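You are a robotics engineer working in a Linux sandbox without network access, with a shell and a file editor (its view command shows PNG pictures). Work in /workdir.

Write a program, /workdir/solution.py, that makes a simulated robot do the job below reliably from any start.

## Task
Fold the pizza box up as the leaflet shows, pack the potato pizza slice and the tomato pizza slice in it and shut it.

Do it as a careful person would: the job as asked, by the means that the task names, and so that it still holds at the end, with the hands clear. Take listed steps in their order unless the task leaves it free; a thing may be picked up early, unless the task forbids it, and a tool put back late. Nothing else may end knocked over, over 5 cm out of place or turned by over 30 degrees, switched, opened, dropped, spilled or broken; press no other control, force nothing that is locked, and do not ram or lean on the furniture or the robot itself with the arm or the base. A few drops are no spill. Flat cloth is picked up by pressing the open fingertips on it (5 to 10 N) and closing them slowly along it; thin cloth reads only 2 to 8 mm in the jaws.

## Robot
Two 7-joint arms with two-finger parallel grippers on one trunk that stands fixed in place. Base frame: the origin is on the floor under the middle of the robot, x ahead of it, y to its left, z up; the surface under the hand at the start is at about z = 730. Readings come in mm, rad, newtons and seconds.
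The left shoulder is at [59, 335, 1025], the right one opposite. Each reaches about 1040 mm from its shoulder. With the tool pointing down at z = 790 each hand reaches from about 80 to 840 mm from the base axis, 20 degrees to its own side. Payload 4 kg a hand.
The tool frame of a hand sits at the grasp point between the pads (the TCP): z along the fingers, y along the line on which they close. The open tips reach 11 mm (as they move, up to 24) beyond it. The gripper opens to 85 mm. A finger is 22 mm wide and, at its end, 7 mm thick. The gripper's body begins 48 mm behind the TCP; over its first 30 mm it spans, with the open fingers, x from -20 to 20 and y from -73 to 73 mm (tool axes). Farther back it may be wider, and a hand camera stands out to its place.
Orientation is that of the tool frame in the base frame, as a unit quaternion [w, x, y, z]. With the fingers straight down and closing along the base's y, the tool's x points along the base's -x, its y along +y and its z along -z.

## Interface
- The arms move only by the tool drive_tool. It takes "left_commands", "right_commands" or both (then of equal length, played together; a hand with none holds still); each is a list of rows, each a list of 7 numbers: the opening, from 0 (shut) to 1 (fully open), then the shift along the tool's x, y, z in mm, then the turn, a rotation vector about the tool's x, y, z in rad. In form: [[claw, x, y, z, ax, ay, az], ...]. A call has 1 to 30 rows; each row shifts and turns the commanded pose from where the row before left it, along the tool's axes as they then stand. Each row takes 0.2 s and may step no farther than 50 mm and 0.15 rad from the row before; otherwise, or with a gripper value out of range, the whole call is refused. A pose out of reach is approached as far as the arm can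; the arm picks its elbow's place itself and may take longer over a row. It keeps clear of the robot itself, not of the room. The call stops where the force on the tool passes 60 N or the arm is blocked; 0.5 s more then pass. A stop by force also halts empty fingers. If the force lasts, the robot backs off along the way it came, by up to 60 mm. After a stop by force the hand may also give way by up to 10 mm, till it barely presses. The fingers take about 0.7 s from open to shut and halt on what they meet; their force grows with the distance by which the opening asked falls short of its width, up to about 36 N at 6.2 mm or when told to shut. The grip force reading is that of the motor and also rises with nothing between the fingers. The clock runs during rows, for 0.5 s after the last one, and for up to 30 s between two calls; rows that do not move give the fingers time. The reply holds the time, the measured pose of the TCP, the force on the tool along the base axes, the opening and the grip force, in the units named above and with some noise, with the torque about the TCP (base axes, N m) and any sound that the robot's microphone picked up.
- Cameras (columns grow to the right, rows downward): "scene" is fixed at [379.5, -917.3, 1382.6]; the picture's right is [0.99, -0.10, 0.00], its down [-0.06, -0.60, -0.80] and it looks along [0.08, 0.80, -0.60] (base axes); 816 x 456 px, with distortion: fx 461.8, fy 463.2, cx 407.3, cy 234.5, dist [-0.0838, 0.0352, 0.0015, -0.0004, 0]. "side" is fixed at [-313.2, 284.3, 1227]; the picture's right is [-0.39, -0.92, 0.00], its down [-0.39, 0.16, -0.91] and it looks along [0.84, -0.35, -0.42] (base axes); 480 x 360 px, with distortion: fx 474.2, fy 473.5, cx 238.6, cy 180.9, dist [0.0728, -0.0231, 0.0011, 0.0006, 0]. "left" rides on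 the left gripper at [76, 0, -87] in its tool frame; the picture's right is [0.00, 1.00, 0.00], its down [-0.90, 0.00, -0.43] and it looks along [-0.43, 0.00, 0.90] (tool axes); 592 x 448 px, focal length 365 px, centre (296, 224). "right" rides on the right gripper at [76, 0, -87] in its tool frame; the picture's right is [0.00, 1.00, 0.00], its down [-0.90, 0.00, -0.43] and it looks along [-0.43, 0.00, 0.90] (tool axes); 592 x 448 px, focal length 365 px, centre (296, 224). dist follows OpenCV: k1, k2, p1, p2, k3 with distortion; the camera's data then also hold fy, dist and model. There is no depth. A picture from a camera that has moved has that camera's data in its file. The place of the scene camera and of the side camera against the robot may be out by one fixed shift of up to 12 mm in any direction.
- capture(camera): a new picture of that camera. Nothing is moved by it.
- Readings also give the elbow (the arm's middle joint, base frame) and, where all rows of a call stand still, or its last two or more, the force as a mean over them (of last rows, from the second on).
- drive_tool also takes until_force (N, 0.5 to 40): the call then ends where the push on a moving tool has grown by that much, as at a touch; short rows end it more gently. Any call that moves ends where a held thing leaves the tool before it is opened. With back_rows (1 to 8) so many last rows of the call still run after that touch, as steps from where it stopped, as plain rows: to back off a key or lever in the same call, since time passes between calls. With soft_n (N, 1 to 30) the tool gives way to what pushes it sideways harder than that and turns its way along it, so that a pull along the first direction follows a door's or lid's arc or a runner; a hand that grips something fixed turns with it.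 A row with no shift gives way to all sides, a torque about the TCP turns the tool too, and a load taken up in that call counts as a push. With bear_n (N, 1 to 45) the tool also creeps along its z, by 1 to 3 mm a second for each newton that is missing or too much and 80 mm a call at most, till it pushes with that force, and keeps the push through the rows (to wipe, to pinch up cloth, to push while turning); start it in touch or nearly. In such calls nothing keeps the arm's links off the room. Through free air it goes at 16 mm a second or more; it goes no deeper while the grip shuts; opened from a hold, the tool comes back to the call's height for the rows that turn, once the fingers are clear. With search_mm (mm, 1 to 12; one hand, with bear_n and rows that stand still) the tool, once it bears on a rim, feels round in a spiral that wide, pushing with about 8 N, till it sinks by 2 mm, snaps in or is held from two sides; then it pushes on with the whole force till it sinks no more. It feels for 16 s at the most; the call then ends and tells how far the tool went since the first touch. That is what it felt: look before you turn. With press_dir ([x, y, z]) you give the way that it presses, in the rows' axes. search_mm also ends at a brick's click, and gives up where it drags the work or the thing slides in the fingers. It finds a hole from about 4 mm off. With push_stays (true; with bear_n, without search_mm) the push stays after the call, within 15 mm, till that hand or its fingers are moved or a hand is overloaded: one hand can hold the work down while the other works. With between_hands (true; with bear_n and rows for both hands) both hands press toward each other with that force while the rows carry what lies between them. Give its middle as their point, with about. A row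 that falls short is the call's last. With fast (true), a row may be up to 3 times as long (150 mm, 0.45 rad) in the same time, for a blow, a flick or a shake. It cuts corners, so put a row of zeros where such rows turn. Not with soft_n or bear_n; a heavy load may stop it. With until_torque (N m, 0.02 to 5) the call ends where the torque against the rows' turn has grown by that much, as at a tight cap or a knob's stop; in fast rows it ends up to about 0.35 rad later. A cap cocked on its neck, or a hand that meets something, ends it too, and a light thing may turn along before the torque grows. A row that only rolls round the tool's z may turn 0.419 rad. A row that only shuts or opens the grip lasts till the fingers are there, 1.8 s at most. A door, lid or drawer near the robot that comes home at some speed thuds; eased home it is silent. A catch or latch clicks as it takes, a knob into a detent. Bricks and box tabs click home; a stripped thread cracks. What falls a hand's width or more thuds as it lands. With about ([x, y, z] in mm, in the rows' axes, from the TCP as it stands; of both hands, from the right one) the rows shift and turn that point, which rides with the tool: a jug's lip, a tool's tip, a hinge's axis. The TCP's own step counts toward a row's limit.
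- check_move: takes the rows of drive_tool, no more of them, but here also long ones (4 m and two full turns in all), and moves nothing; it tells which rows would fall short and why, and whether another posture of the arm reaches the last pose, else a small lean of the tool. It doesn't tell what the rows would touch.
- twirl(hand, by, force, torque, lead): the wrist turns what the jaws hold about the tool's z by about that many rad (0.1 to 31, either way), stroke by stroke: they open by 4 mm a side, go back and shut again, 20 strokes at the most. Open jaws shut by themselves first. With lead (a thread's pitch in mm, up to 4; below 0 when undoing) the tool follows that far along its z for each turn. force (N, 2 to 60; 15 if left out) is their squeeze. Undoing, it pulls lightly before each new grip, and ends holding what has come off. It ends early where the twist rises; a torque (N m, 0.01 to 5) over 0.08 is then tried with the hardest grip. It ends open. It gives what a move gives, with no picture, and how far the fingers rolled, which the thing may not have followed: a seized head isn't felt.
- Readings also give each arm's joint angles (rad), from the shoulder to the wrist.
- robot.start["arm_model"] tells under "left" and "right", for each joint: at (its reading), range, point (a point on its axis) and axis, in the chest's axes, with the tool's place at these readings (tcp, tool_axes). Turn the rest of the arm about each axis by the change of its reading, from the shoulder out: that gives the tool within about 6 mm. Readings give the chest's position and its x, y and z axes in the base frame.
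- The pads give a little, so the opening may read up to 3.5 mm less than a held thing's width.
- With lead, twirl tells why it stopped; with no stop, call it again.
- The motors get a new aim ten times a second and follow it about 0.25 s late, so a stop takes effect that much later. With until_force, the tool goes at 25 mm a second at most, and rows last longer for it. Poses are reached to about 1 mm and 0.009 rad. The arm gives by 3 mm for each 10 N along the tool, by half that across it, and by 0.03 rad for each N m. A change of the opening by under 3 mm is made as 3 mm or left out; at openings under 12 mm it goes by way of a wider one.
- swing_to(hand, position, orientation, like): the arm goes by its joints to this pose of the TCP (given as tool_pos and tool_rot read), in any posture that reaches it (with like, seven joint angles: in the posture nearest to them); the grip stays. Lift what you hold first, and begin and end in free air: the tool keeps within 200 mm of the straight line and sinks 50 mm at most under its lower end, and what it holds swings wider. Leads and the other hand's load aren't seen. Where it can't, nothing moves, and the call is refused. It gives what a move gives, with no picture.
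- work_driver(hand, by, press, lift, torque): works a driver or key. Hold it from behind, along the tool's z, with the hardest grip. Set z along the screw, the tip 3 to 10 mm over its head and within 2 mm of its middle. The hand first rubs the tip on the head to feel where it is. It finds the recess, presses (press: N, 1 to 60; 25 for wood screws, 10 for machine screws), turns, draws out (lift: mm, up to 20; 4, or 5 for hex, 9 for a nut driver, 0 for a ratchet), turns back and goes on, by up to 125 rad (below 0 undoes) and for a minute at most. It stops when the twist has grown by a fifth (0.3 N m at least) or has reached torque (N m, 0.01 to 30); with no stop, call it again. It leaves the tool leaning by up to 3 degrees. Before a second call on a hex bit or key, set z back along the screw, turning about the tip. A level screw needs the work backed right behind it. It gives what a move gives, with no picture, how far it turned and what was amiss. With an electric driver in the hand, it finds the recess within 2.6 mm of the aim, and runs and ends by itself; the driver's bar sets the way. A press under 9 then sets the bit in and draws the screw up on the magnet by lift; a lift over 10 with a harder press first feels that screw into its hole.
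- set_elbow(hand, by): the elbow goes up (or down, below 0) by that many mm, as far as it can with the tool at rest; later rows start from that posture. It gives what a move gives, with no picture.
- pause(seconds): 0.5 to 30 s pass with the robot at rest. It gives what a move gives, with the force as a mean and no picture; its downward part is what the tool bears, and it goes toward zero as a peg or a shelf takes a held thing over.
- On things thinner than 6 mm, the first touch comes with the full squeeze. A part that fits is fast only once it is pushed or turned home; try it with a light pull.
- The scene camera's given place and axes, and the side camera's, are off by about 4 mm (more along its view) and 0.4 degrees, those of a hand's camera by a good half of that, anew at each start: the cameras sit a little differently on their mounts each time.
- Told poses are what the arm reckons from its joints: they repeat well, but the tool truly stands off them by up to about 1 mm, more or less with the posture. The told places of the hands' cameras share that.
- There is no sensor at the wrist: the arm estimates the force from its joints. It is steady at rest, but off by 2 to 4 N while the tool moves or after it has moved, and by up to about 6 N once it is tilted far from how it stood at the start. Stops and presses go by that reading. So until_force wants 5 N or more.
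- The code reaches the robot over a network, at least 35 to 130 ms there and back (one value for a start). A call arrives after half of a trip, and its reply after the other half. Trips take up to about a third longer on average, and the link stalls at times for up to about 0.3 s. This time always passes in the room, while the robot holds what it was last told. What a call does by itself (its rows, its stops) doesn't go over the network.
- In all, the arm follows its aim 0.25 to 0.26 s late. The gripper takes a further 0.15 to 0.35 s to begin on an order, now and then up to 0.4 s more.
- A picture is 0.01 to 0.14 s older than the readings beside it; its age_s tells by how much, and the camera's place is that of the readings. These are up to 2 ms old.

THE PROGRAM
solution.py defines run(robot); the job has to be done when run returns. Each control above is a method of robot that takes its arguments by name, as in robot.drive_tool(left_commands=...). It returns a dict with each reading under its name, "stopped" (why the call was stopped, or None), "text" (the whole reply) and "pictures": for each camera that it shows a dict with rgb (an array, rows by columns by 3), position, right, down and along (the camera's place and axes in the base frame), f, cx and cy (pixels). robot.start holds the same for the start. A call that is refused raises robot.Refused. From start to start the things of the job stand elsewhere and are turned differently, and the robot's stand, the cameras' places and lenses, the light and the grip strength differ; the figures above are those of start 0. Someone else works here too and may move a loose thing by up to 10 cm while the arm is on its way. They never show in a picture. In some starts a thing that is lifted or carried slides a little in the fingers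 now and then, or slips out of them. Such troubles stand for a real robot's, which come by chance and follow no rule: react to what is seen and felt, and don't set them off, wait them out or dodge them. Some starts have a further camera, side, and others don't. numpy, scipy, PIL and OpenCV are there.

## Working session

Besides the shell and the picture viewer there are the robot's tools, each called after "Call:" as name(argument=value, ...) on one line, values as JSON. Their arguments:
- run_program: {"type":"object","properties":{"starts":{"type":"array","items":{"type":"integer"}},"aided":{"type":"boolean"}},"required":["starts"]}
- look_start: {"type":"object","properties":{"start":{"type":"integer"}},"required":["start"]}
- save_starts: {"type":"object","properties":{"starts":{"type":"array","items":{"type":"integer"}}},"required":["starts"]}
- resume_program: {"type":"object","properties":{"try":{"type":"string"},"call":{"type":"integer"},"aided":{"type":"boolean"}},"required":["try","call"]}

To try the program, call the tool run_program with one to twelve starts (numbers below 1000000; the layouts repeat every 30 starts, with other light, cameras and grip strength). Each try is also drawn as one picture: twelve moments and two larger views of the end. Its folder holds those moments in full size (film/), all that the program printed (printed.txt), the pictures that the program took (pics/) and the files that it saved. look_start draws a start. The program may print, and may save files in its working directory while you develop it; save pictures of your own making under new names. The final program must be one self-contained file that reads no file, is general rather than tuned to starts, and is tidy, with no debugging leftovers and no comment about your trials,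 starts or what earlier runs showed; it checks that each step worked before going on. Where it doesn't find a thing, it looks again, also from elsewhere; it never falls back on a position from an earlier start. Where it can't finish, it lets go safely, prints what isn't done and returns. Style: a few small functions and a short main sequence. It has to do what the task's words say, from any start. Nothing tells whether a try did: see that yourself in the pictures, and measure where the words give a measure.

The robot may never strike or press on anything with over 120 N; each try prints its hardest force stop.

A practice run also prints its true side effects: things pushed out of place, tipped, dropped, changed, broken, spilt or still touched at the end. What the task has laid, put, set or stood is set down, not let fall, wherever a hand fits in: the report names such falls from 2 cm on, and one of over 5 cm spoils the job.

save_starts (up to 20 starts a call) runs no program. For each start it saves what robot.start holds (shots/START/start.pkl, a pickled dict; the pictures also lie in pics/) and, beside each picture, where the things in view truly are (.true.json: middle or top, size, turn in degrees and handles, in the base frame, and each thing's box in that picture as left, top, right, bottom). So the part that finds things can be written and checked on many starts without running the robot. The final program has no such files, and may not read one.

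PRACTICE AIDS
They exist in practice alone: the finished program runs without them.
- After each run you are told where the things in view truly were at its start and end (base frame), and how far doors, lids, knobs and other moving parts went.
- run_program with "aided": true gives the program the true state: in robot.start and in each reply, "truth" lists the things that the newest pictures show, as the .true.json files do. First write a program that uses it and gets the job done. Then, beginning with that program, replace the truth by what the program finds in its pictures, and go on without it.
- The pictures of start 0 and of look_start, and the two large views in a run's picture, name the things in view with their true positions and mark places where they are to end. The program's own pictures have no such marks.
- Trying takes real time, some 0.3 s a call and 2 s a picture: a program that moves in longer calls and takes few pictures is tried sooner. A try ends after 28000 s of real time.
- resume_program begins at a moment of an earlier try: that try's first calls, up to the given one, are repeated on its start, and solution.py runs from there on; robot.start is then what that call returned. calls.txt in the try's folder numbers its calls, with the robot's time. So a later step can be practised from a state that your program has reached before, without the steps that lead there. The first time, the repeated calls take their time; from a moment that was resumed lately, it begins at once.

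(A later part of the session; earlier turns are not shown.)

```bash
cd /workdir && cat src/b_vision.py src/c2_look.py
```

```text
# ---------------------------------------------------------------- vision

def edge_samples(spacing=7.0):
    """Points along all panels' edges: panel number, flat point and flat direction of the edge."""
    rows = []
    for number, panel in enumerate(PANELS.values()):
        outline = np.array(panel[3], float)
        for a, b in zip(outline, np.roll(outline, -1, axis=0)):
            length = np.linalg.norm(b - a)
            count = int(length // spacing)
            for t in (np.arange(count) + 0.5) / max(count, 1):
                rows.append((number, *(a + t * (b - a)), *((b - a) / length)))
    rows = np.array(rows)
    return rows[:, 0].astype(int), rows[:, 1:3], rows[:, 3:]


EDGE_PANEL, EDGE_POINT, EDGE_ALONG = edge_samples()


def edge_points(box):
    """The edge samples in the base frame, with their edges' directions and panels' normals."""
    placed = box.placements()
    shift = np.array([placed[name][0] for name in PANELS])[EDGE_PANEL]
    axes = np.array([placed[name][1] for name in PANELS])[EDGE_PANEL]
    return (shift + np.einsum("nij,nj->ni", axes[:, :, :2], EDGE_POINT),
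            np.einsum("nij,nj->ni", axes[:, :, :2], EDGE_ALONG), axes[:, :, 2])


def sample(image, pixels):
    pixels = pixels.astype(np.float32)
    return cv2.remap(image, pixels[..., 0], pixels[..., 1], cv2.INTER_LINEAR)


class View:
    """A picture from a hand's camera, its pixels sorted into table and card by their colour."""

    def __init__(self, picture, mount, opening):
        self.mount = mount
        self.position = np.array(picture["position"], float)
        self.axes = np.column_stack([picture[key] for key in ("right", "down", "along")])
        self.focal, self.centre = picture["f"], vec(picture["cx"], picture["cy"]) - 0.5
        rgb = cv2.GaussianBlur(picture["rgb"].astype(np.float32), (0, 0), 0.8) + 1
        rows, columns = np.indices(rgb.shape[:2])
        across = np.abs(columns - self.centre[0])
        beside = np.maximum(0, across - 42 - 1.6 * opening)
        self.clear = ((rows < self.centre[1] + 0.085 * self.focal + 0.6 * beside)
                      | (across < 1.2 * opening - 10))
        lit = self.clear & (rgb.max(axis=2) > 35)
        red, blue = np.log(rgb[..., 0] / rgb[..., 1]), np.log(rgb[..., 2] / rgb[..., 1])
        green = lit & (red < -0.04) & (blue < -0.08)
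        self.red = (red - (np.median(red[green]) if green.any() else -0.14)) / 0.335
        self.blue = blue - (np.median(blue[green]) if green.any() else -0.23)
        slope = np.hypot(*np.gradient(np.log(rgb[..., 1])))
        self.green, self.shade = rgb[..., 1], np.log(rgb[..., 2] + 10)
        self.contrast = cv2.dilate(np.minimum(slope / 0.06, 1) * self.clear, np.ones((3, 3)))
        self.table = (lit & (self.red < 0.28) & (np.abs(self.blue) < 0.13)).astype(np.float32)
        self.card = (lit & (self.red > 0.7) & (self.red < 1.9)).astype(np.float32)

    def camera(self, mount=None):
        """The camera's place and axes; mount holds its own shift and turn and its arm's offset."""
        mount = self.mount if mount is None else mount
        return (self.position + self.axes @ mount[:3] + vec(*mount[6:], 0),
                self.axes @ turn(mount[3:6], 1))

    def project(self, points, mount=None):
        position, axes = self.camera(mount)
        local = (points - position) @ axes
        return self.centre + self.focal * local[..., :2] / np.maximum(local[..., 2:], 5)

    def silhouette(self, box):
        mask = np.zeros(self.clear.shape, np.uint8)
        for outline in box.outlines().values():
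            cv2.fillPoly(mask, [np.round(self.project(outline) * 8).astype(np.int32)], 1, shift=3)
        return mask

    def score(self, box):
        """Card less table under the box's silhouette, and a bonus for edges that lie on contrasts."""
        return (np.sum((self.card - self.table)[self.silhouette(box) > 0])
                + 25 * sample(self.contrast, self.project(edge_points(box)[0])[None]).sum())

    def rim(self, box):
        """Of the silhouette's rim over the table: how many pixels speak against it and for it."""
        extent, table = np.zeros(self.clear.shape, np.uint8), cv2.erode(self.table, np.ones((9, 9)))
        if table.any():
            cv2.fillConvexPoly(extent, cv2.convexHull(cv2.findNonZero(table)), 1)
        mask = self.silhouette(box)
        inside = cv2.erode(mask, np.ones((7, 7))) > cv2.erode(mask, np.ones((15, 15)))
        outside = cv2.dilate(mask, np.ones((15, 15))) > cv2.dilate(mask, np.ones((7, 7)))
        card = self.card * extent
        return vec(self.table[inside].sum() + card[outside].sum(),
                   self.table[outside].sum() + card[inside].sum())

    def find_edges(self, box, reach):
        """For the silhouette's samples: numbers, outward normals and where card meets table."""
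        points, along, normal = edge_points(box)
        pixels = self.project(points)
        out = (self.project(points + along) - pixels) @ [[0, 1], [-1, 0]]
        out /= np.linalg.norm(out, axis=1, keepdims=True) + 1e-9
        mask = self.silhouette(box).astype(np.float32)
        steps = vec(-5, -2.5, 2.5, 5)[:, None, None]
        covered = sample(mask, pixels + steps * out) > 0.2
        before, after = covered[:2].any(axis=0), covered[2:].any(axis=0)
        out[after] *= -1
        index = np.flatnonzero(before != after)
        if not len(index):
            return index, out[index], pixels[index]
        pixels, out = pixels[index], out[index]
        skin = np.abs(np.sum((self.project(points + normal * CARD / 2)[index] - pixels) * out, 1))
        pixels = pixels + skin[:, None] * out
        offsets = np.arange(-reach - 3, reach + 4.0)
        line = pixels[:, None] + offsets[:, None] * out[:, None]
        red, card, table = (sample(image, line) for image in (self.red, self.card, self.table))
        inner, outer = red[:, 3:-4], red[:, 4:-3]
        crossing = (inner >= 0.5) & (outer < 0.5) & (card[:, 1:-6] > 0.5) & (table[:, 6:-1] > 0.5)
        place = offsets[3:-4] + (inner - 0.5) / np.maximum(inner - outer, 1e-6)
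        place = np.where(crossing, place, np.inf)
        place = place[np.arange(len(index)), np.abs(place).argmin(axis=1)]
        found = np.isfinite(place)
        place = (place - skin)[found]
        return index[found], out[found], pixels[found] + place[:, None] * out[found]


def misfit(box, views):
    wrong, right = sum(view.rim(box) for view in views) + (30, 0)
    return wrong / (wrong + right)


def fit_box(box, views, spread, reaches=(20, 12, 8, 5, 3, 3), calibrate=False):
    """Fit the named parts of the box's state to its silhouettes in the views.

    spread tells for each of them how far off it may be. With calibrate, the cameras' mounts
    are fitted too.
    """
    keys = list(spread)
    mounts = list({id(view.mount): view.mount for view in views}.values()) if calibrate else []
    scale = vec(*spread.values(), *[2.3, 2.3, 2.3, 0.25, 0.25, 0.25, 1.2, 1.2] * len(mounts))
    prior = vec(*[box[key] for key in keys], *[0] * 8 * len(mounts))
    values = np.concatenate([prior[:len(keys)], *mounts])

    def unpack(values):
        fitted = values[len(keys):].reshape(-1, 8)
        return box.changed(dict(zip(keys, values))), {id(m): f for m, f in zip(mounts, fitted)}

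    def misses(values):
        trial, fitted = unpack(values)
        points = edge_points(trial)[0]
        return np.concatenate([
            np.sum((view.project(points[index], fitted.get(id(view.mount))) - edge) * out, axis=1)
            for view, (index, out, edge) in zip(views, edges)])

    for reach in reaches:
        edges = [view.find_edges(unpack(values)[0], reach) for view in views]
        miss = misses(values)
        slope = np.column_stack([(misses(values + 0.01 * step) - miss) / 0.01
                                 for step in np.diag(scale)])
        change = np.zeros(len(values))
        for _ in range(6):
            weight = 0.3 / (1 + ((miss + slope @ change) / (0.25 * reach)) ** 2)
            change = -np.linalg.solve(slope.T * weight @ slope + np.eye(len(values)),
                                      slope.T * weight @ miss + (values - prior) / scale)
        values = values + change * scale
        for mount in mounts:
            mount[:] = unpack(values)[1][id(mount)]
    return unpack(values)[0]


def best_fit(box, views, guesses):
    """Fit the box from each guess at its folds and keep the fit that explains the views best."""
    def fitted(guess):
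        trial = box.changed(guess)
        folds = {name: 6 for name in PANELS if trial[name] or name in guess}
        return fit_box(trial, views, {"x": 6, "y": 6, "yaw": 3, **folds})

    def merit(trial):
        return edge_points(trial)[0][:, 2].min() > TABLE - 10, sum(view.score(trial) for view in views)

    return max(map(fitted, guesses), key=merit)


CELL = 4.0
MAP_CORNER = vec(100, -900)
MAP_SIZE = (250, 400)


def map_cells(points):
    """Base-frame points as (column, row) of the table's map."""
    return ((points[..., :2] - MAP_CORNER) / CELL)[..., ::-1]


def table_map(views):
    """The table from above: where any view shows bare table, and where the views show card."""
    rows, columns = np.indices(MAP_SIZE) * CELL
    points = np.dstack([rows + MAP_CORNER[0], columns + MAP_CORNER[1], np.full(MAP_SIZE, TABLE)])
    table, card, seen = np.zeros((3, *MAP_SIZE), np.float32)
    for view in views:
        pixels = view.project(points)
        table += sample(view.table, pixels) > 0.9
        card += sample(view.card, pixels)
        seen += sample(view.clear.astype(np.float32), pixels)
    bare = cv2.morphologyEx((table > 0).astype(np.uint8), cv2.MORPH_OPEN, np.ones((2, 2)))
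    return bare, card / np.maximum(seen, 1) * (1 - bare)


def footprint(box, margin=0.0):
    """The cells of the table's map that the low parts of the box cover."""
    mask = np.zeros(MAP_SIZE, np.uint8)
    for outline in box.outlines().values():
        if outline[:, 2].max() < TABLE + 70:
            cv2.fillPoly(mask, [np.round(map_cells(outline) * 8).astype(np.int32)], 1, shift=3)
    return cv2.distanceTransform(1 - mask, cv2.DIST_L2, 3) * CELL <= margin


def find_box(box, views, turns=range(-48, 49, 4)):
    """Search the table for the box, folded as it is and turned by one of these angles."""
    bare, card = table_map(views)
    half = 100
    places = []
    for yaw in box["yaw"] + np.array(turns):
        trial = box.moved(*(MAP_CORNER + half * CELL), yaw)
        inside, near = (footprint(trial, margin)[:2 * half + 1, :2 * half + 1].astype(np.float32)
                        for margin in (0, 24))
        score = (cv2.filter2D(card - 2.0 * bare, -1, inside / inside.sum())
                 + cv2.filter2D(bare.astype(np.float32), -1, (near - inside) / (near - inside).sum()))
        cell = np.unravel_index(score.argmax(), MAP_SIZE)
        places.append((score.max(), *(MAP_CORNER + CELL * vec(*cell)), yaw))
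    found = [fit_box(box.moved(*place[1:]), views, {"x": 10, "y": 10, "yaw": 5})
             for place in sorted(places)[-3:]]
    return min(found, key=partial(misfit, views=views))


# ---------------------------------------------------------------- looking and making room

POSTURE = {L: [-0.1, 0.3, -0.6, 1.45, 0.2, 1.45, 2.6], R: [-0.55, 0.4, -1.1, 1.5, 0.35, 1.45, 2.6]}
SHOULDER = {L: vec(59, 335, 1025), R: vec(59, -335, 1025)}


def sweeps(hands):
    """Sets of views of the whole table from high up, each set from other places."""
    table = Box(470, -90, 180)
    for spread in (260, 200, 310):
        views = []
        hands.travel({hand: [(vec(*position[:2], max(position[2], 1060)), axes, 0)]
                      for hand, (position, axes, _) in hands.aim.items()})
        for hand in END:
            position = table.at((0, END[hand] * spread, 326), upright(0))[0]
            with suppress(hands.robot.Refused):
                hands.note(hands.robot.swing_to(hand=hand, position=position.tolist(),
                                                orientation=[0, 0, 1, 0], like=POSTURE[hand]))
            hands.sync(hand)
        for azimuth in (0, 90, 180, 270):
            hands.travel({hand: [table.at((0, END[hand] * spread, 326), upright(-END[hand] * azimuth))]
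                          for hand in END})
            views += [hands.look(hand) for hand in END]
        yield views


def fit_mounts(hands, box, views):
    """Fit the box's place together with how the cameras sit on their mounts."""
    box = fit_box(box, views, {"x": 10, "y": 10, "yaw": 5}, calibrate=True)
    for hand in END:
        hands.sync(hand)
    return box


def survey(hands):
    """Search the table for the flat blank; the box and the views that show it."""
    for views in sweeps(hands):
        box = find_box(Box(0, 0, 0), views, range(0, 360, 4))
        if misfit(box, views) < 0.15:
            return fit_mounts(hands, box, views), views
    raise Trouble("the box is nowhere to be seen")


def go_to_view(hands, box):
    """Take both hands up over the box's two ends, their wrists unwound."""
    lid_up = box["back"] + box["lid"] > 15
    paths = {}
    for hand, tip in (L, (0, -110, 200)), (R, (0, 200, 370) if lid_up else (0, 130, 200)):
        position, axes, width = hands.aim[hand]
        wound = wrap(END[hand] * (box["yaw"] - azimuth_of(axes)) - 135) + 135
        paths[hand] = [(position + up * Z, axes, width) for up in (15, 25, 60) if position[2] < TABLE + 60]
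        paths[hand] += [box.at(tip, upright(-END[hand] * angle))
                        for angle in (90, 180, 270) if angle == 270 or wound < angle - 30]
    hands.travel(paths)


def inspect(hands, box, guesses=({},)):
    """Look at the box and fit its place and folds; search the table if it is not there."""
    wide_views = sweeps(hands)
    for limit in 0.06, 0.1, 0.15, 0.2:
        go_to_view(hands, box.changed(guesses[0]))
        views = [hands.look(hand) for hand in END]
        seen = best_fit(box, views, guesses)
        if misfit(seen, views) < limit:
            return seen
        views = next(wide_views, views)
        seen = min((best_fit(find_box(box.changed(guess), views), views, [guess]) for guess in guesses),
                   key=partial(misfit, views=views))
        if misfit(seen, views) < 0.3:
            box = box.moved(*seen.place())
    raise Trouble("the box does not look as it should")


def calibrate(hands, box):
    """Fit the cameras' mounts to views of the flat blank from three sides."""
    views = []
    for quarter in (2, 1, 0):
        hands.travel({hand: [box.at((0, y, 190), upright(90 * END[hand] * (1 + part)))
                             for part in ((1, 2) if quarter == 2 else (quarter,))]
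                      for hand, y in ((L, -140), (R, 170))})
        views += [hands.look(hand) for hand in END]
    return fit_mounts(hands, box, views)


# For each stage: the wrists' outermost places, and the room (x, y, radius) that the hands need.
TRAY_STAGE = ([(L, (50, -25, 340)), (L, (-80, -120, 340)), (L, (0, -110, 530)),
               (R, (70, 183, 345)), (R, (80, 120, 340)), (R, (-213, -30, 336))],
              [(0, -215, 55), (147, -25, 22), (-147, 25, 30), (-125, 126, 30), (-125, -126, 30)])
LID_STAGE = ([(L, (-37, -58, 330)), (L, (0, -110, 530)), (R, (237, 390, 390)),
              (R, (-265, 425, 420)), (R, (0, 590, 300))],
             [(0, -100, 40), (0, 370, 25), (-124, 250, 40)])


def placed_points(places, points):
    """Box points for many places (x, y, yaw) of the box at once, as base-frame (x, y)."""
    cosine, sine = cs(places[:, 2:])
    x, y = np.array(points, float).T[:2]
    return np.dstack([places[:, :1] + cosine * x - sine * y, places[:, 1:2] + sine * x + cosine * y])


def plan_place(box, free, stage):
    """The best place for this stage that the box can be slid to in a straight line."""
    wrists, rooms = stage
    passable = free.copy()
    passable[:np.argmax(free.sum(axis=1) > 120) + 2] = 1  # the box may overhang the near edge
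    rim = edge_points(box.moved(0, 0, 0))[0][::3]

    def clearance(places, points, cells=free):
        room = cv2.distanceTransform(cells, cv2.DIST_L2, 5) * CELL
        return sample(room, map_cells(placed_points(places, points)))

    now = box.place()
    places = np.vstack([now, np.mgrid[360:521:10, -340:-19:10, 150:211:5].reshape(3, -1).T])
    places[:, 2] = now[2] + wrap(places[:, 2] - now[2])
    cost = np.maximum(0, 18 - clearance(places, rim).min(axis=1)) ** 2 * 4
    cost += np.sum(np.maximum(0, np.array(rooms)[:, 2] - clearance(places, rooms)) ** 2, axis=1) * 4
    for hand, wrist in wrists:
        flat = np.linalg.norm(placed_points(places, [wrist])[:, 0] - SHOULDER[hand][:2], axis=1)
        reach = np.hypot(flat, TABLE + wrist[2] - SHOULDER[hand][2])
        cost += np.maximum(0, np.maximum(280 - reach, reach - 690)) ** 2
    cost += 1.5 * wrap(places[:, 2] - 176) ** 2
    cost[1:] += 150 + 0.5 * np.linalg.norm((places[1:] - now) * (1, 1, 4), axis=1)
    least = min(clearance(places[:1], rim, passable).min(), 10) - 2
    return next(place for place in places[np.argsort(cost)]
                if clearance(np.linspace(now, place, 12), rim, passable).min() >= least)


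def slide(hands, box, place):
    """Press on floor and lid and slide the box over the table."""
    def fingers(box, up):
        return {L: box.at((0, -35, up + 3), leant(L, 20)), R: box.at((-45, 215, up), leant(R))}

    def paths(stages):
        return {hand: [fingers(*stage)[hand] for stage in stages] for hand in END}

    target = box.moved(*place)
    hands.travel(paths([(box, 110), (box, 7)]))
    hands.move(paths([(box, -2.5)]), 4)
    count = int(np.linalg.norm((place - box.place()) * (1, 1, 4)) / 10) + 2
    hands.move(paths([(box.moved(*on), -2.5) for on in np.linspace(box.place(), place, count)]), 15)
    hands.move({hand: [(position - hands.lag(hand) * (1, 1, 0), axes, width)]
                for hand, (position, axes, width) in hands.aim.items()}, 5)
    hands.travel(paths([(target, 2), (target, 8), (target, 90)]))
    return target


def make_room(hands, box, free, stage):
    """Slide the box to where this stage is best done; it lags behind the fingers, so repeat."""
    place = plan_place(box, free, stage)
    for leeway in 7, 7, 12, 18, 24:
        goal = vec(*place[:2], box["yaw"] + wrap(place[2] - box["yaw"]))
        if np.all(np.abs(goal - box.place()) < leeway * vec(1, 1, 0.5)):
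            break
        try:
            box = slide(hands, box, goal)
        except Blocked:
            back_off(hands)
        box = inspect(hands, box)
    return box
```

```bash
cd /workdir && cat dev.py build sm rep.py dv.py; sed -n 40,100p runs/064_start69/log.txt | cut -c1-220
```

```text
# ================================================================ dev wrapper
import pickle as _pk, sys as _sys, time as _tm, glob as _gl, traceback as _tb
_LOG=open('log.txt','w'); _T={}; _ANG={}; _S={'box':None,'pics':[],'t0':_tm.time(),'saved':{},'free':None}
def _say(*a): print(*a,file=_LOG,flush=True)
_SH={'left side':('side',-1),'right side':('side',1),'left front ear':('ear',-1,-1),'right front ear':('ear',1,-1),'left back ear':('ear',-1,1),'right back ear':('ear',1,1),'front wall':'front','wall top':'top','inner wall':'inner','back wall':'back','lid':'lid','left lid wing':('wing',-1),'right lid wing':('wing',1),'lid flap':'flap'}
def _nm(k): return k if isinstance(k,str) else k[0][0]+''.join('+' if v>0 else '-' for v in k[1:])
def _upd(r):
    for t in r.get('truth') or []: _T[t['name']]=t
def _tbox():
    if 'pizza box' not in _T: return None
    t=_T['pizza box']; return Box(*t['centre'][:2],t['yaw']%360).changed({v:_T['pizza box '+k]['now'] for k,v in _SH.items() if 'pizza box '+k in _T})
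_f=lambda v: ','.join(f'{x:.0f}' for x in v)
def _state():
    t=_tbox(); b=_S['box']
    if t is None or b is None: return ''
    o=_f(b.frame()[1].T[:2]@(t.frame()[0]-b.frame()[0]))+f",{wrap(t['yaw']-b['yaw']):.0f}"+(f" tilt{_T['pizza box']['tilt']}" if _T['pizza box']['tilt'] else '')
    for k in _SH.values():
        if abs(t[k]-_ANG.get(k,0))>1.9: o+=f" {_nm(k)}={t[k]:.0f}"; _ANG[k]=t[k]
    return o
class _Robot:
    def __init__(s,r): s._r=r; s.start=r.start; s.Refused=r.Refused; _upd(r.start); s.n=0
    def __getattr__(s,name):
        def call(**kw):
            r=getattr(s._r,name)(**kw); _upd(r); s.n+=1
            extra=[l for l in r['text'].split('\n') if not l.startswith(('clock','left_','right_','chest','left joints','right joints','stops so far','left joints','right joints'))]
            if name=='capture':
                P=r['pictures'][kw['camera']]; H=_S['hands']; h=kw['camera']
                _S['pics'].append(dict({k:v for k,v in P.items() if k!='rgb'},png=cv2.imencode('.png',P['rgb'][...,::-1])[1],hand=h,width=H.width(h) if h in END else 0,mount=H.mount[h].copy() if h in END else None,truth=dict(_T),box=_S['box'].state if _S['box'] else None,clock=H.reading['clock'],by=_sys._getframe(2).f_code.co_name,tool=H.pose(h) if h in END else None))
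            elif extra: _say('   !',*[e.split('; the commanded')[0].replace('out of reach, approached as far as the arm can','OOR').replace('(1 is at the shoulder)','') for e in extra])
            return r
        return call
_move=Hands.move
def _logged(s,paths,step=40.0,**kw):
    fr=_sys._getframe(1)
    if fr.f_code.co_name=='travel': fr=fr.f_back
    try: return _move(s,paths,step,**kw)
    finally:
        b=_S['box'] or Box(0,0,0); c,B=b.frame(); o=f"[{s.reading['clock']:.0f}] {fr.f_code.co_name[:9]}:{fr.f_lineno-fr.f_code.co_firstlineno}"
        for h in paths:
            p,A=s.pose(h); o+=f" {h[0].upper()}({_f(B.T@(p+A[:,2]*tip_reach(s.width(h))-c))})"
            e=B.T@s.lag(h)
            if np.linalg.norm(e)>2.2: o+=f" e({_f(e)}) F({_f(B.T@vec(*s.reading[h+'_contact_force']))})"
            if s.width(h)>0.5: o+=f" w{s.width(h):.1f}"
            if 40<s.width(h)<60: o+=f" g{s.reading[h+'_gripper_force']:.1f}"
            if abs(s.reading[h+'_joint angles'][6])>2.9: o+=f" J7 {s.reading[h+'_joint angles'][6]:.2f}"
        _say(o,'|',_state())
Hands.move=_logged
_press=Hands.press
def _press2(s,h,*a): _press(s,h,*a); _say(f"   press {h} F({_f(s.force(h))})")
Hands.press=_press2
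_init=Hands.__init__
def _init2(s,robot): _init(s,robot); _S['hands']=s
Hands.__init__=_init2
_mis=misfit
def misfit(*a,**k):
    r=_mis(*a,**k); _S['support']=f'{r:.3f}'; return r
_S['support']=''
def _wrap(name):
    f=globals()[name]
    def g(*a,**k):
        r=f(*a,**k); b=r[0] if isinstance(r,tuple) else r; _S['box']=b; t=_tbox(); H=_S['hands']
        if name=='survey' and _S['free'] is None: _S['free']=table_map(r[1])[0]|footprint(b,10)
        _say(f"== {name} call {H.robot.n} pic {len(_S['pics'])} real {_tm.time()-_S['t0']:.0f} at {_f(b.place())} mis {_S['support']} err {_state()} ::",*[f"{_nm(q)}={b[q]:.0f}"+(f"/{t[q]:.0f}" if t else '') for q in PANELS if abs(b[q])>3 or (t and abs(t[q])>3)],'j7',*[round(H.reading[h+'_joint angles'][6],1) for h in END])
        _S['saved'][H.reading['clock'],H.robot.n]=dict(key=_key(H.reading),box=b.state,mount={h:m.copy() for h,m in H.mount.items()},free=_S['free'],slices=[dict(vars(q)) for q in _S.get('slices',())],opening={h:H.aim[h][2] for h in END})
        _pk.dump(_S['saved'],open('state.pkl','wb'))
        return r
    globals()[name]=g
def _key(r): return vec(r['clock']/4,*r['left_tool_pos'],*r['right_tool_pos'])
for _n in ('survey','inspect','calibrate'): _wrap(_n)
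_SN=('potato pizza slice','tomato pizza slice')
def _serr(q):
    n=_SN[_S['slices'].index(q)]; o=f"{n[:3]} at {_f(q.place)}"; t=_T.get(n)
    if not t: return o
    a=t['yaw']+90; d=(q.place[:2]-t['centre'][:2])@turn(Z,a)[:2,:2]
    return o+f" err {_f([*d,q.place[2]+730-t['foot_top_z'][1],wrap(q.place[3]-a,180)])}"+(f" TILT {t['tilt']}" if t['tilt'] else '')
_fs=find_slices
def find_slices(*a):
    r=_S['slices']=_fs(*a); _say('== slices',*[f"{q.score:.2f} "+_serr(q) for q in r]); return r
_match=match
def match(*a,**k):
    r=_match(*a,**k); _S['score']=r[0]; return r
_find=Slice.find
def _find2(s,*a,**k):
    r=_find(s,*a,**k); _say(f"== find pic {len(_S['pics'])} call {_S['hands'].robot.n} {_S['score']:.2f}",_serr(s)); return r
Slice.find=_find2
_watch=watch
def watch(H,b):
    r=_watch(H,b); _say('== watch','same' if r is b else r and _f(r.place())); return r
_run=run
def run(robot):
    robot=_Robot(robot)
    try:
        if robot.start['clock']>0.01:
            k=_key(robot.start)
            for f in sorted(_gl.glob('/workdir/runs/*/state.pkl'))[::-1]:
                d=min(_pk.load(open(f,'rb')).values(),key=lambda d:np.abs(d['key']-k).max() if isinstance(d,dict) else 1e9)
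                if isinstance(d,dict) and np.abs(d['key']-k).max()<1.5: break
            else: raise SystemExit('NO STATE')
            H=Hands(robot); H.mount=d['mount']; b=Box(0,0,0).changed(d['box']); _S['box']=b; _S['free']=d['free']; _say('resumed',f)
            for h in END: H.aim[h]=(*H.aim[h][:2],d['opening'][h])
            _S['slices']=[Slice.__new__(Slice) for q in d['slices']]
            for q,v in zip(_S['slices'],d['slices']): vars(q).update(v)
            resume(H,b,d['free'],_S['slices'])
        else: _run(robot)
    except Exception: _say(_tb.format_exc()); raise
    finally:
        _pk.dump(_S['pics'],open('views.pkl','wb'))
        if _tbox(): _say('END',' '.join(f"{_nm(k)}={_tbox()[k]:.0f}" for k in _SH.values()))
#!/bin/bash
cd /workdir; cat src/a_base.py src/b_vision.py src/c_motion.py src/c2_look.py src/d_steps.py $(ls src/e_*.py 2>/dev/null) src/f_main.py > core.py
if [ "$1" = final ]; then cp core.py solution.py; else cat core.py dev.py $1 > solution.py; fi
python3 -c "import ast;ast.parse(open('solution.py').read())"; python3 -m pyflakes core.py 2>/dev/null; wc -l core.py
#!/bin/bash
# short summary of runs
for d in runs/$1*; do echo "## $d $(cat $d/printed.txt | head -3)"; python3 - $d <<'P'
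import sys,re
out=[];last=''
for l in open(sys.argv[1]+'/log.txt'):
    l=l.rstrip()
    m=re.match(r'\[(\d+)\] (\w+):',l)
    if m:
        n=m.group(2)
        if n in ('slide','raise_sid','fold_ears','crease_in','raise_fro','roll_inne','seat_tabs','raise_bac','fold_wing','fold_flap','pick','set_down','lower_lid','tuck_flap','shut_lid','back_off','sweeps','lift_wall','pry') and n!=last: out.append(n[:7]); last=n
        j=re.search(r'(\w)\([^|]*J7 (\S+)',l)
        if j and abs(float(j.group(2)))>3.02: out.append('J7')
    elif l.startswith('== inspect') or l.startswith('== calib'):
        m=re.search(r'call (\d+).* err (\S+)',l); out.append(f'<{m.group(1)}>'); last=''
        bad=[t for t in re.findall(r'(\S+)=(-?\d+)/(-?\d+)',l.split('::')[1]) if abs(int(t[1])-int(t[2]))>9]
        e=[abs(int(v)) for v in m.group(2).split(',')]
        if bad or max(e)>3: out.append('{'+m.group(2)+' '+' '.join(f'{a}={b}/{c}' for a,b,c in bad)+'}')
    elif l.startswith('== find'): out.append('f'+re.sub(r'.*call \d+ (\S+) (\w+) at \S+ err',r'\1',l).replace(' ',':'))
    elif l.startswith('== watch') and 'same' not in l: out.append(l)
    elif l.startswith('   !'):
        if 'left the tool' in l: out.append('!h')
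        elif 'heard' in l and 'stopped' not in l and 'OOR' not in l: out.append('('+l.split('heard: ')[1]+')')
        else: out.append('!!'+l[5:110])
    elif l.startswith(('END','Trace','  File')) or 'Error' in l: out.append('\n'+l)
print(' '.join(out))
P
done
class F:
    def __init__(s,n): s.p=f'/workdir/src/{n}.py'; s.s=open(s.p).read()
    def __call__(s,a,b):
        assert s.s.count(a)==1,(s.s.count(a),a); s.s=s.s.replace(a,b); open(s.p,'w').write(s.s)
    def fn(s,name,text):
        "replace a top-level function"
        import re
        m=re.search(rf'^def {name}\(.*?(?=^\n\n\S|\Z)',s.s,re.S|re.M); assert m,name
        s.s=s.s[:m.start()]+text.strip('\n')+'\n'+s.s[m.end():]; open(s.p,'w').write(s.s)
import pickle,glob,sys
from core import *
np.set_printoptions(suppress=True,precision=1,linewidth=200)
SH={'left side':('side',-1),'right side':('side',1),'left front ear':('ear',-1,-1),'right front ear':('ear',1,-1),'left back ear':('ear',-1,1),'right back ear':('ear',1,1),'front wall':'front','wall top':'top','inner wall':'inner','back wall':'back','lid':'lid','left lid wing':('wing',-1),'right lid wing':('wing',1),'lid flap':'flap'}
def load(run):
    P=pickle.load(open(glob.glob(f'runs/{run}*/views.pkl')[0],'rb'))
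    for p in P: p['rgb']=cv2.imdecode(p['png'],1)[...,::-1].copy()
    return P
def view(p,mount=None): return View(p,p['mount'].copy() if mount is None else mount,p['width'])
def tbox(p):
    T=p['truth']; t=T['pizza box']; return Box(*t['centre'][:2],t['yaw']%360).changed({v:T['pizza box '+k]['now'] for k,v in SH.items() if 'pizza box '+k in T})
def draw(p,box=None,reach=3,v=None):
    v=v or view(p); im=p['rgb'][...,::-1].copy()
    if box is not None:
        for o in box.outlines().values(): cv2.polylines(im,[np.round(v.project(o)*8).astype(np.int32)],True,(255,0,0),1,cv2.LINE_AA,3)
        for q in v.find_edges(box,reach)[2]: cv2.circle(im,tuple(np.round(q).astype(int).tolist()),2,(0,0,255),-1)
    return im
def sheet(ims,cols,scale=1,name='v/m.png'):
    h=max(i.shape[0] for i in ims); w=max(i.shape[1] for i in ims); W=np.zeros((h*((len(ims)+cols-1)//cols),w*cols,3),np.uint8)
    for k,i in enumerate(ims): W[k//cols*h:k//cols*h+i.shape[0],k%cols*w:k%cols*w+i.shape[1]]=i if i.ndim==3 else i[...,None]
    cv2.imwrite(name,cv2.resize(W,None,fx=scale,fy=scale,interpolation=cv2.INTER_AREA))
if __name__=='__main__':
    P=load(sys.argv[1]); ims=[]
    for a in sys.argv[3:]:
        p=P[int(a)]; im=draw(p,tbox(p) if 'pizza box' in p['truth'] else None); cv2.putText(im,a,(4,20),0,.7,(0,255,255),2); ims.append(im)
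    c=int(sys.argv[2]); sheet(ims,c,min(1,1500/592/c))
[131] anchor:9 R(0,26,9) e(0,1,7) F(4,3,16) | -0,1,-1
   press right F(1,-2,38)
[137] raise_sid:7 L(140,-26,150) | -0,1,-1
[138] lift_wall:2 L(157,26,4) | -0,1,-1
[141] pry:5 L(147,25,-0) e(12,0,1) F(12,-6,7) | -0,1,-1
[142] pry:6 L(147,25,-0) e(12,0,-3) F(11,-3,1) | -0,1,-1
[146] pry:8 L(131,26,36) e(11,1,1) F(10,-3,5) | -2,1,-1 s+=46
[147] lift_wall:4 L(162,25,22) | -2,1,-1 s+=19
[149] push_over:5 L(163,-24,21) | -2,1,-1
[153] push_over:6 L(67,-24,26) e(3,1,7) F(5,-4,10) | -2,1,-1 s+=141 e+-=-13 e++=-13
[155] push_over:9 L(127,-25,100) | -2,1,-1 s+=73 e+-=-0 e++=-0
[159] go_to_vie:10 L(1,-110,200) R(1,130,200) | 2,1,0
== inspect call 81 pic 32 real 279 at 521,-250,186 mis 0.002 err 0,2,0 :: s+=72/72 j7 -2.4 -1.5
[162] anchor:8 L(-1,-25,13) | 0,2,0
[163] anchor:9 L(-1,-24,9) e(-0,1,7) F(0,-2,11) | 0,2,-1
   press left F(-12,9,40)
[174] raise_sid:7 R(-139,24,150) | -4,7,-1
[176] lift_wall:2 R(-159,-24,4) | -5,7,-1
   ! stopped in row 9 (left hand): the force on the tool passed its limit at 60 N (the readings are from after the stop)
[178] pry:5 R(-151,-22,2) | -0,9,-1
[181] back_off:8 L(-5,-18,191) e(5,-4,20) F(-2,-0,1) | -0,9,-1
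[184] back_off:8 R(-151,-22,167) | -0,9,-1
[193] go_to_vie:10 L(-0,-110,200) R(1,130,199) | -0,9,-1
== inspect call 94 pic 34 real 343 at 522,-258,185 mis 0.002 err 0,1,-0 :: s+=73/72 j7 -2.4 -1.4
[196] anchor:8 L(-1,-25,14) | 0,1,-0
[197] anchor:9 L(-1,-25,9) e(-1,0,7) F(-0,-4,11) | 0,2,-0
   ! stopped in row 7 (left hand): the force on the tool passed its limit at 60 N (the readings are from after the stop)
   press left F(-0,2,5)
[207] raise_sid:7 R(-140,24,149) | -6,9,-0
[209] lift_wall:2 R(-158,-24,5) | -6,9,-0
[211] pry:5 R(-137,-25,0) e(-3,0,2) F(-6,-0,3) | 9,11,1
[212] pry:6 R(-135,-24,1) | 12,10,1
[216] pry:8 R(-119,-24,33) | 17,11,1
[218] lift_wall:4 R(-161,-25,20) | 17,11,1
[219] push_over:5 R(-161,25,23) | 17,11,1
[223] push_over:6 R(-64,26,20) | 17,11,1
[225] push_over:9 R(-128,25,100) | 17,11,1
[234] go_to_vie:10 L(0,-110,199) R(1,131,199) | 16,11,1
== inspect call 111 pic 36 real 427 at 506,-268,187 mis 0.003 err -0,2,-1 :: s+=73/72 j7 -2.4 -1.4
[236] anchor:8 L(-1,-26,13) | -0,2,-1
[237] anchor:9 L(0,-24,9) e(0,1,6) F(-0,-2,10) | -0,2,-1
   press left F(-11,9,42)
[248] raise_sid:7 R(-140,24,149) | -5,8,-1
[250] lift_wall:2 R(-158,-26,5) | -5,8,-1
   ! stopped in row 9 (left hand): the force on the tool passed its limit at 60 N (the readings are from after the stop)
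[252] pry:5 R(-149,-23,2) | 3,10,-1
[256] back_off:8 L(-4,-17,192) e(4,-3,21) F(0,-1,1) | 3,10,-1
[260] back_off:8 R(-149,-24,167) | 3,10,-1
[268] go_to_vie:10 L(0,-110,200) R(0,130,200) | 3,10,-1
== inspect call 124 pic 38 real 491 at 505,-277,186 mis 0.002 err 1,1,-0 :: s+=73/72 j7 -2.4 -1.4
[271] anchor:8 L(-0,-25,14) | 1,1,-0
[272] anchor:9 L(-1,-24,9) e(-1,1,7) F(1,-3,10) | 1,2,-0
   press left F(-10,10,41)
[283] raise_sid:7 R(-140,25,150) | -4,8,-0
[284] lift_wall:2 R(-157,-24,4) | -5,8,-0
   ! stopped in row 9 (left hand): the force on the tool passed its limit at 60 N (the readings are from after the stop)
[287] pry:5 R(-151,-25,2) | 0,9,-0
[290] back_off:8 L(-4,-18,192) e(5,-6,20) F(-1,-0,-0) | 0,9,-0
[293] back_off:8 R(-151,-25,167) | 0,9,-0
[302] go_to_vie:10 L(-0,-110,200) R(0,130,200) | 0,9,-0
== inspect call 137 pic 40 real 555 at 506,-285,186 mis 0.002 err 0,1,0 :: s+=72/72 j7 -2.4 -1.4
```

```bash
cd /workdir && for s in 60 61 63 64 66 67 68 70 72 73 74; do echo "#### $s"; awk '/== calibrate/{f=1} /fold_ears/{f=0} f' runs/064_start$s/log.txt | grep -E "press|stopped|pry:|anchor:9|== " | cut -c1-130 | sed 's/the force on the tool passed.*//' | head -24; done | head -190
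```

```text
#### 60
== calibrate call 48 pic 20 real 136 at 436,-231,181 mis 0.003 err 1,1,-0 :: j7 -2.4 -1.4
[76] anchor:9 R(0,25,9) e(0,-0,7) F(2,1,17) | 1,1,-0
   press right F(8,1,41)
[85] pry:5 L(148,26,1) e(13,1,2) F(15,-6,7) | 1,1,-0
[86] pry:6 L(148,26,1) e(13,1,-2) F(14,-2,1) | 1,1,-0
[91] pry:8 L(127,27,37) e(7,2,2) F(8,-2,4) | -0,1,-0 s+=56
== inspect call 63 pic 22 real 197 at 432,-231,181 mis 0.006 err 0,2,-0 :: s+=74/73 e++=0/-4 e+-=0/-4 j7 -2.4 -1.5
[106] anchor:9 L(-0,-24,9) e(-0,1,7) F(1,-6,12) | 0,3,-0
   press left F(-10,14,41)
[121] pry:5 R(-149,-23,3) e(-14,2,4) F(-24,-1,-0) | -2,7,-0 s-=2
[122] pry:6 R(-149,-23,7) e(-14,2,4) F(-24,-1,-0) | -2,7,-0 s-=7
[126] pry:8 R(-127,-24,40) e(-6,1,3) F(-9,-1,3) | -2,7,-0 s-=58
== inspect call 80 pic 24 real 281 at 437,-234,181 mis 0.007 err 1,2,0 :: s+=74/73 e++=0/-4 e+-=0/-4 s-=74/73 j7 -2.4 -1.6
[149] anchor:9 L(-0,-29,9) e(-0,1,7) F(1,-5,10) | 1,2,0
   press left F(-5,10,26)
#### 61
== calibrate call 40 pic 18 real 120 at 426,-231,176 mis 0.002 err 1,1,0 :: j7 -2.3 -1.5
[72] anchor:9 R(0,25,9) e(0,-0,7) F(3,3,20) | 1,1,0
   press right F(7,-3,39)
[81] pry:5 L(147,25,0) e(13,-0,2) F(15,-4,8) | 1,1,0
[82] pry:6 L(147,25,1) e(12,-0,-2) F(14,-2,2) | 1,1,0
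[86] pry:8 L(128,26,37) e(8,1,2) F(9,-1,4) | 1,1,0 s+=53
== inspect call 55 pic 20 real 180 at 423,-231,176 mis 0.004 err 1,2,0 :: s+=73/73 e++=0/-4 e+-=0/-4 j7 -2.3 -1.6
[102] anchor:9 L(-1,-25,9) e(-1,-0,7) F(0,-3,9) | 1,2,0
   press left F(-10,12,40)
[117] pry:5 R(-149,-24,3) e(-14,1,4) F(-23,-0,2) | -2,6,0 s-=2
[118] pry:6 R(-148,-24,6) e(-13,1,4) F(-20,-1,2) | -2,6,0 s-=6
[122] pry:8 R(-127,-24,41) e(-6,1,4) F(-8,2,8) | -1,6,-1 s-=57
== inspect call 72 pic 22 real 260 at 426,-234,176 mis 0.008 err 1,2,-1 :: s+=74/73 e++=0/-4 e+-=0/-4 s-=74/73 e-+=0/-3 e--=0/-3 j
[143] anchor:9 L(-0,-29,8) e(0,1,6) F(1,-3,11) | 1,2,-1
   press left F(-5,7,26)
#### 63
== calibrate call 40 pic 18 real 104 at 438,-243,180 mis 0.002 err -1,1,0 :: j7 -2.3 -1.4
[60] anchor:9 R(0,25,9) e(0,0,7) F(1,-0,19) | -1,1,0
   press right F(7,2,40)
[68] pry:5 L(147,25,0) e(13,0,2) F(14,-3,6) | -1,1,0
[69] pry:6 L(147,25,0) e(12,0,-2) F(13,-0,0) | -1,1,0
[74] pry:8 L(132,25,37) e(12,0,2) F(13,-3,7) | -1,1,0 s+=47
== inspect call 55 pic 20 real 165 at 434,-243,180 mis 0.004 err -1,2,0 :: s+=73/73 e++=0/-3 e+-=0/-3 j7 -2.3 -1.5
[89] anchor:9 L(-0,-24,9) e(-0,0,7) F(-2,-3,10) | -1,3,0
   ! stopped in row 7 (left hand): 
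   press left F(2,-1,2)
[103] pry:5 R(-138,-24,1) e(-4,1,2) F(-7,0,3) | 9,8,0
[104] pry:6 R(-136,-24,2) | 11,8,0
[108] pry:8 R(-120,-24,34) | 16,8,1
== inspect call 72 pic 22 real 240 at 418,-249,181 mis 0.004 err -0,2,0 :: s+=73/73 e++=0/-3 e+-=0/-3 j7 -2.3 -1.6
[128] anchor:9 L(-1,-25,9) e(-1,0,7) F(-0,-2,14) | -0,2,0
   press left F(-7,8,40)
   ! stopped in row 9 (left hand): 
[144] pry:5 R(-151,-25,2) | -0,8,-1
== inspect call 85 pic 24 real 299 at 417,-255,180 mis 0.005 err -1,2,-0 :: s+=73/73 e++=0/-3 e+-=0/-3 j7 -2.4 -1.6
[163] anchor:9 L(0,-24,9) e(0,1,7) F(-0,-2,12) | -1,2,-0
   press left F(-10,11,39)
[178] pry:5 R(-148,-22,3) e(-13,3,4) F(-23,0,-1) | -1,7,-0 s-=3
[178] pry:6 R(-148,-22,6) e(-13,3,4) F(-23,1,-1) | -1,7,-0 s-=7
[183] pry:8 R(-126,-23,40) e(-5,2,3) F(-10,2,3) | -1,7,-0 s-=58
#### 64
== calibrate call 48 pic 20 real 126 at 462,-181,180 mis 0.002 err 1,-0,-0 :: j7 -2.2 -1.6
[69] anchor:9 R(0,26,9) e(0,1,7) F(4,6,17) | 0,-0,-0
   press right F(4,-4,40)
[78] pry:5 L(148,27,1) e(13,2,2) F(13,-1,11) | 1,-0,-0
[79] pry:6 L(148,27,1) e(13,2,-2) F(12,2,4) | 1,-0,-0
[83] pry:8 L(131,27,37) e(11,2,2) F(13,-1,7) | -1,-0,-0 s+=47
== inspect call 63 pic 22 real 187 at 460,-181,180 mis 0.006 err 1,-0,-0 :: s+=73/73 e++=0/-4 e+-=0/-4 j7 -2.3 -1.7
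[99] anchor:9 L(-0,-24,9) e(-0,1,7) F(1,-2,13) | 1,-0,-0
   press left F(-9,4,40)
   ! stopped in row 9 (left hand): 
[114] pry:5 R(-149,-23,1) | 1,5,-1
== inspect call 76 pic 24 real 245 at 460,-186,180 mis 0.008 err 1,-0,-1 :: s+=73/73 e++=0/-4 e+-=0/-4 j7 -2.3 -1.7
[134] anchor:9 L(-0,-25,9) e(-0,0,7) F(2,-1,12) | 0,-0,-1
   ! stopped in row 6 (left hand): 
   press left F(-0,0,4)
[148] pry:5 R(-138,-25,0) e(-3,0,2) F(-5,2,4) | 9,3,0
[149] pry:6 R(-136,-24,2) | 11,3,0
[154] pry:8 R(-119,-25,34) | 16,3,0
== inspect call 93 pic 26 real 322 at 445,-189,181 mis 0.007 err 1,-1,-1 :: s+=74/73 e++=0/-4 e+-=0/-4 j7 -2.3 -1.7
[175] anchor:9 L(-1,-24,9) e(-1,1,7) F(0,-2,13) | 1,0,-1
   press left F(-10,5,40)
[190] pry:5 R(-148,-23,3) e(-13,2,4) F(-24,-1,-0) | -1,5,-1 s-=3
[191] pry:6 R(-148,-23,6) e(-13,2,4) F(-22,-0,0) | -1,5,-1 s-=7
[195] pry:8 R(-126,-23,40) e(-4,1,3) F(-5,2,5) | -1,5,-1 s-=59
#### 66
== calibrate call 32 pic 16 real 96 at 413,-166,173 mis 0.002 err -0,1,-0 :: j7 -2.1 -1.8
[52] anchor:9 R(0,26,9) e(0,1,7) F(2,5,19) | -0,1,-0
   press right F(6,-4,40)
[61] pry:5 L(148,25,1) e(13,0,2) F(18,-3,8) | -0,1,-0
[62] pry:6 L(148,25,1) e(13,0,-2) F(17,-1,3) | -0,1,-0
[66] pry:8 L(125,26,38) e(5,1,2) F(8,0,5) | -0,1,-0 s+=58
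== inspect call 47 pic 18 real 161 at 409,-166,173 mis 0.017 err -0,1,-0 :: s+=75/74 e++=0/-6 e+-=0/-6 j7 -2.2 -1.8
[82] anchor:9 L(1,-25,10) e(1,-0,8) F(1,-4,15) | -0,1,-0
   ! stopped in row 6 (left hand): 
   press left F(1,2,4)
[96] pry:5 R(-138,-24,1) e(-3,1,2) F(-4,0,3) | 9,3,1
[98] pry:6 R(-135,-24,2) | 12,3,1
[102] pry:8 R(-119,-25,35) | 17,4,1
== inspect call 64 pic 20 real 241 at 391,-168,174 mis 0.019 err -0,0,0 :: s+=75/74 e++=0/-6 e+-=0/-6 j7 -2.2 -1.9
[123] anchor:9 L(0,-24,10) e(0,1,8) F(-1,-3,16) | -0,0,0
   press left F(-9,12,39)
[139] pry:5 R(-149,-23,1) e(-14,2,3) F(-23,-2,-1) | -1,2,0
[140] pry:6 R(-149,-23,6) e(-14,2,3) F(-22,-1,-1) | -1,2,0 s-=6
[144] pry:8 R(-128,-23,41) e(-7,2,4) F(-10,1,6) | -1,3,0 s-=55
== inspect call 81 pic 22 real 334 at 394,-170,173 mis 0.027 err 0,0,1 :: s+=75/74 e++=0/-6 e+-=0/-6 s-=74/74 e-+=0/-4 e--=0/-4 j7
[166] anchor:9 L(1,-29,9) e(1,1,7) F(2,-3,13) | 0,0,1
   press left F(-4,7,26)
#### 67
== calibrate call 48 pic 20 real 144 at 453,-261,179 mis 0.002 err -0,1,-0 :: j7 -2.2 -1.4
[86] anchor:9 R(-1,26,9) e(-1,1,7) F(3,2,15) | -0,1,-0
   press right F(4,1,39)
[96] pry:5 L(147,25,0) e(13,-0,2) F(15,-5,6) | -0,1,-0
[97] pry:6 L(147,25,1) e(13,-0,-2) F(14,-2,0) | -0,1,-0
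[101] pry:8 L(131,25,38) e(11,-0,3) F(14,-5,8) | -0,1,-0 s+=48
== inspect call 63 pic 22 real 208 at 449,-261,179 mis 0.005 err 0,1,-0 :: s+=74/74 e++=0/-4 e+-=0/-4 j7 -2.3 -1.5
[116] anchor:9 L(-1,-24,9) e(-1,1,7) F(1,-3,9) | 0,2,-0
   ! stopped in row 6 (left hand): 
   press left F(1,1,2)
[131] pry:5 R(-138,-24,1) e(-3,1,2) F(-5,-2,2) | 9,6,1
[132] pry:6 R(-135,-24,2) | 12,7,1
[136] pry:8 R(-119,-24,34) | 18,7,2
== inspect call 80 pic 24 real 286 at 431,-267,180 mis 0.007 err 0,1,1 :: s+=73/73 e++=0/-4 e+-=0/-4 j7 -2.3 -1.5
[158] anchor:9 L(0,-24,9) e(0,1,7) F(2,-5,13) | -1,2,-0
   press left F(-10,10,42)
   ! stopped in row 9 (left hand): 
[173] pry:5 R(-151,-23,2) | 2,8,-0
== inspect call 93 pic 26 real 349 at 429,-275,180 mis 0.007 err -0,1,0 :: s+=73/73 e++=0/-4 e+-=0/-4 j7 -2.3 -1.5
[193] anchor:9 L(-1,-25,9) e(-0,0,7) F(1,-5,12) | -0,2,0
   press left F(-10,10,37)
[208] pry:5 R(-149,-23,3) e(-13,2,4) F(-23,1,-0) | -1,8,0 s-=2
[209] pry:6 R(-148,-23,6) e(-13,2,3) F(-23,0,-0) | -1,8,0 s-=6
[213] pry:8 R(-126,-24,40) e(-5,1,2) F(-7,0,2) | -1,8,0 s-=58
#### 68
== calibrate call 32 pic 16 real 83 at 472,-136,175 mis 0.002 err -1,1,1 :: j7 -2.0 -1.8
[49] anchor:9 R(-0,25,9) e(0,-0,7) F(1,-0,18) | 0,1,1
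   press right F(5,0,40)
[58] pry:5 L(147,26,0) e(12,1,2) F(18,-3,9) | 0,1,1
[59] pry:6 L(147,26,1) e(12,1,-2) F(16,-1,2) | 0,1,1
[64] pry:8 L(131,26,37) e(11,1,2) F(13,-5,8) | -1,1,1 s+=47
== inspect call 47 pic 18 real 156 at 469,-137,176 mis 0.005 err 0,0,0 :: s+=74/74 e++=0/-4 e+-=0/-4 j7 -2.1 -1.9
[80] anchor:9 L(-0,-25,9) e(-0,-0,7) F(2,-6,12) | 0,0,0
   press left F(-12,11,40)
[96] pry:5 R(-150,-22,3) e(-15,3,5) F(-25,-3,0) | -2,5,-1 s-=3
[97] pry:6 R(-150,-22,7) e(-14,3,4) F(-23,-2,-0) | -2,5,-1 s-=7
[101] pry:8 R(-127,-23,42) e(-6,2,5) F(-9,2,7) | -2,5,-1 s-=59
== inspect call 64 pic 20 real 247 at 473,-140,175 mis 0.007 err -1,0,0 :: s+=74/73 e++=0/-4 e+-=0/-4 s-=73/73 j7 -2.1 -1.9
[122] anchor:9 L(-1,-29,8) e(-1,1,6) F(1,-3,9) | -1,0,0
   press left F(-5,8,26)
#### 70
== calibrate call 40 pic 18 real 128 at 400,-311,177 mis 0.002 err 1,1,-0 :: j7 -2.4 -1.2
[80] anchor:9 R(-0,25,9) e(-0,0,7) F(-0,1,20) | 1,1,-0
   press right F(11,-1,39)
[89] pry:5 L(147,26,2) e(13,1,3) F(16,-5,7) | 1,1,-0
[90] pry:6 L(147,26,2) e(13,1,-1) F(15,-0,1) | 1,1,-0
[95] pry:8 L(133,27,38) e(13,2,3) F(16,-4,6) | 1,1,-0 s+=46
== inspect call 55 pic 20 real 191 at 396,-311,177 mis 0.010 err 1,1,-0 :: s+=74/74 e++=0/-5 e+-=0/-5 j7 -2.4 -1.4
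[113] anchor:9 L(0,-24,10) e(0,1,8) F(3,-5,11) | 0,2,-0
   ! stopped in row 7 (left hand): 
   press left F(-2,2,2)
[127] pry:5 R(-138,-25,1) e(-3,1,2) F(-4,-1,4) | 9,7,1
[128] pry:6 R(-136,-24,2) | 11,7,1
[133] pry:8 R(-120,-24,34) | 17,7,1
== inspect call 72 pic 22 real 270 at 380,-317,178 mis 0.011 err 1,1,-0 :: s+=74/74 e++=0/-5 e+-=0/-5 j7 -2.4 -1.4
[154] anchor:9 L(-1,-24,10) e(-1,1,8) F(2,-6,13) | 0,2,-0
   press left F(-10,14,40)
[170] pry:5 R(-148,-24,2) e(-13,1,4) F(-22,2,1) | -1,8,-0 s-=2
[171] pry:6 R(-148,-24,6) e(-13,1,4) F(-23,3,0) | -1,8,-0 s-=7
[175] pry:8 R(-127,-24,40) e(-5,1,3) F(-8,2,6) | -1,8,-0 s-=57
== inspect call 89 pic 24 real 356 at 385,-321,178 mis 0.016 err 1,1,0 :: s+=74/74 e++=0/-5 e+-=0/-5 s-=74/74 e--=0/-3 j7 -2.4 -1.
[197] anchor:9 L(-0,-28,10) e(-0,1,8) F(1,-4,9) | 1,2,0
   press left F(-4,10,25)
#### 72
== calibrate call 40 pic 18 real 107 at 423,-218,179 mis 0.002 err -1,1,-0 :: j7 -2.3 -1.5
[61] anchor:9 R(-0,25,9) e(-0,0,7) F(2,4,20) | -1,1,-0
   press right F(8,-2,39)
[70] pry:5 L(147,26,1) e(12,1,2) F(15,-3,7) | 0,1,-0
[71] pry:6 L(147,26,1) e(12,1,-2) F(14,-1,1) | 0,1,-0
[75] pry:8 L(131,26,37) e(11,1,2) F(14,-3,6) | -1,1,-0 s+=48
== inspect call 55 pic 20 real 169 at 419,-218,179 mis 0.009 err -0,1,-0 :: s+=74/74 e++=0/-4 e+-=0/-4 j7 -2.3 -1.6
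[91] anchor:9 L(-1,-25,9) e(-1,0,7) F(-1,-2,11) | -1,2,-0
   press left F(-10,10,38)
   ! stopped in row 9 (left hand): 
[107] pry:5 R(-151,-25,2) | 5,7,-0
== inspect call 68 pic 22 real 230 at 414,-224,179 mis 0.008 err -0,0,-0 :: s+=74/73 e++=0/-4 e+-=0/-4 j7 -2.3 -1.7
[127] anchor:9 L(0,-25,9) e(0,-0,7) F(-0,-4,12) | -0,1,-0
   press left F(-9,11,39)
[142] pry:5 R(-149,-23,2) e(-14,2,4) F(-26,0,-1) | -1,6,-0
[143] pry:6 R(-149,-22,6) e(-14,3,4) F(-23,-0,-1) | -1,6,-0 s-=6
[147] pry:8 R(-128,-23,42) e(-7,2,5) F(-11,4,6) | -1,6,-0 s-=55
== inspect call 85 pic 24 real 318 at 417,-228,179 mis 0.021 err -1,0,0 :: s+=74/73 e++=0/-4 e+-=0/-4 s-=74/74 e-+=0/-5 e--=0/-5 j
[170] anchor:9 L(0,-29,8) e(0,1,6) F(1,-2,10) | -1,0,0
   press left F(-5,7,26)
```

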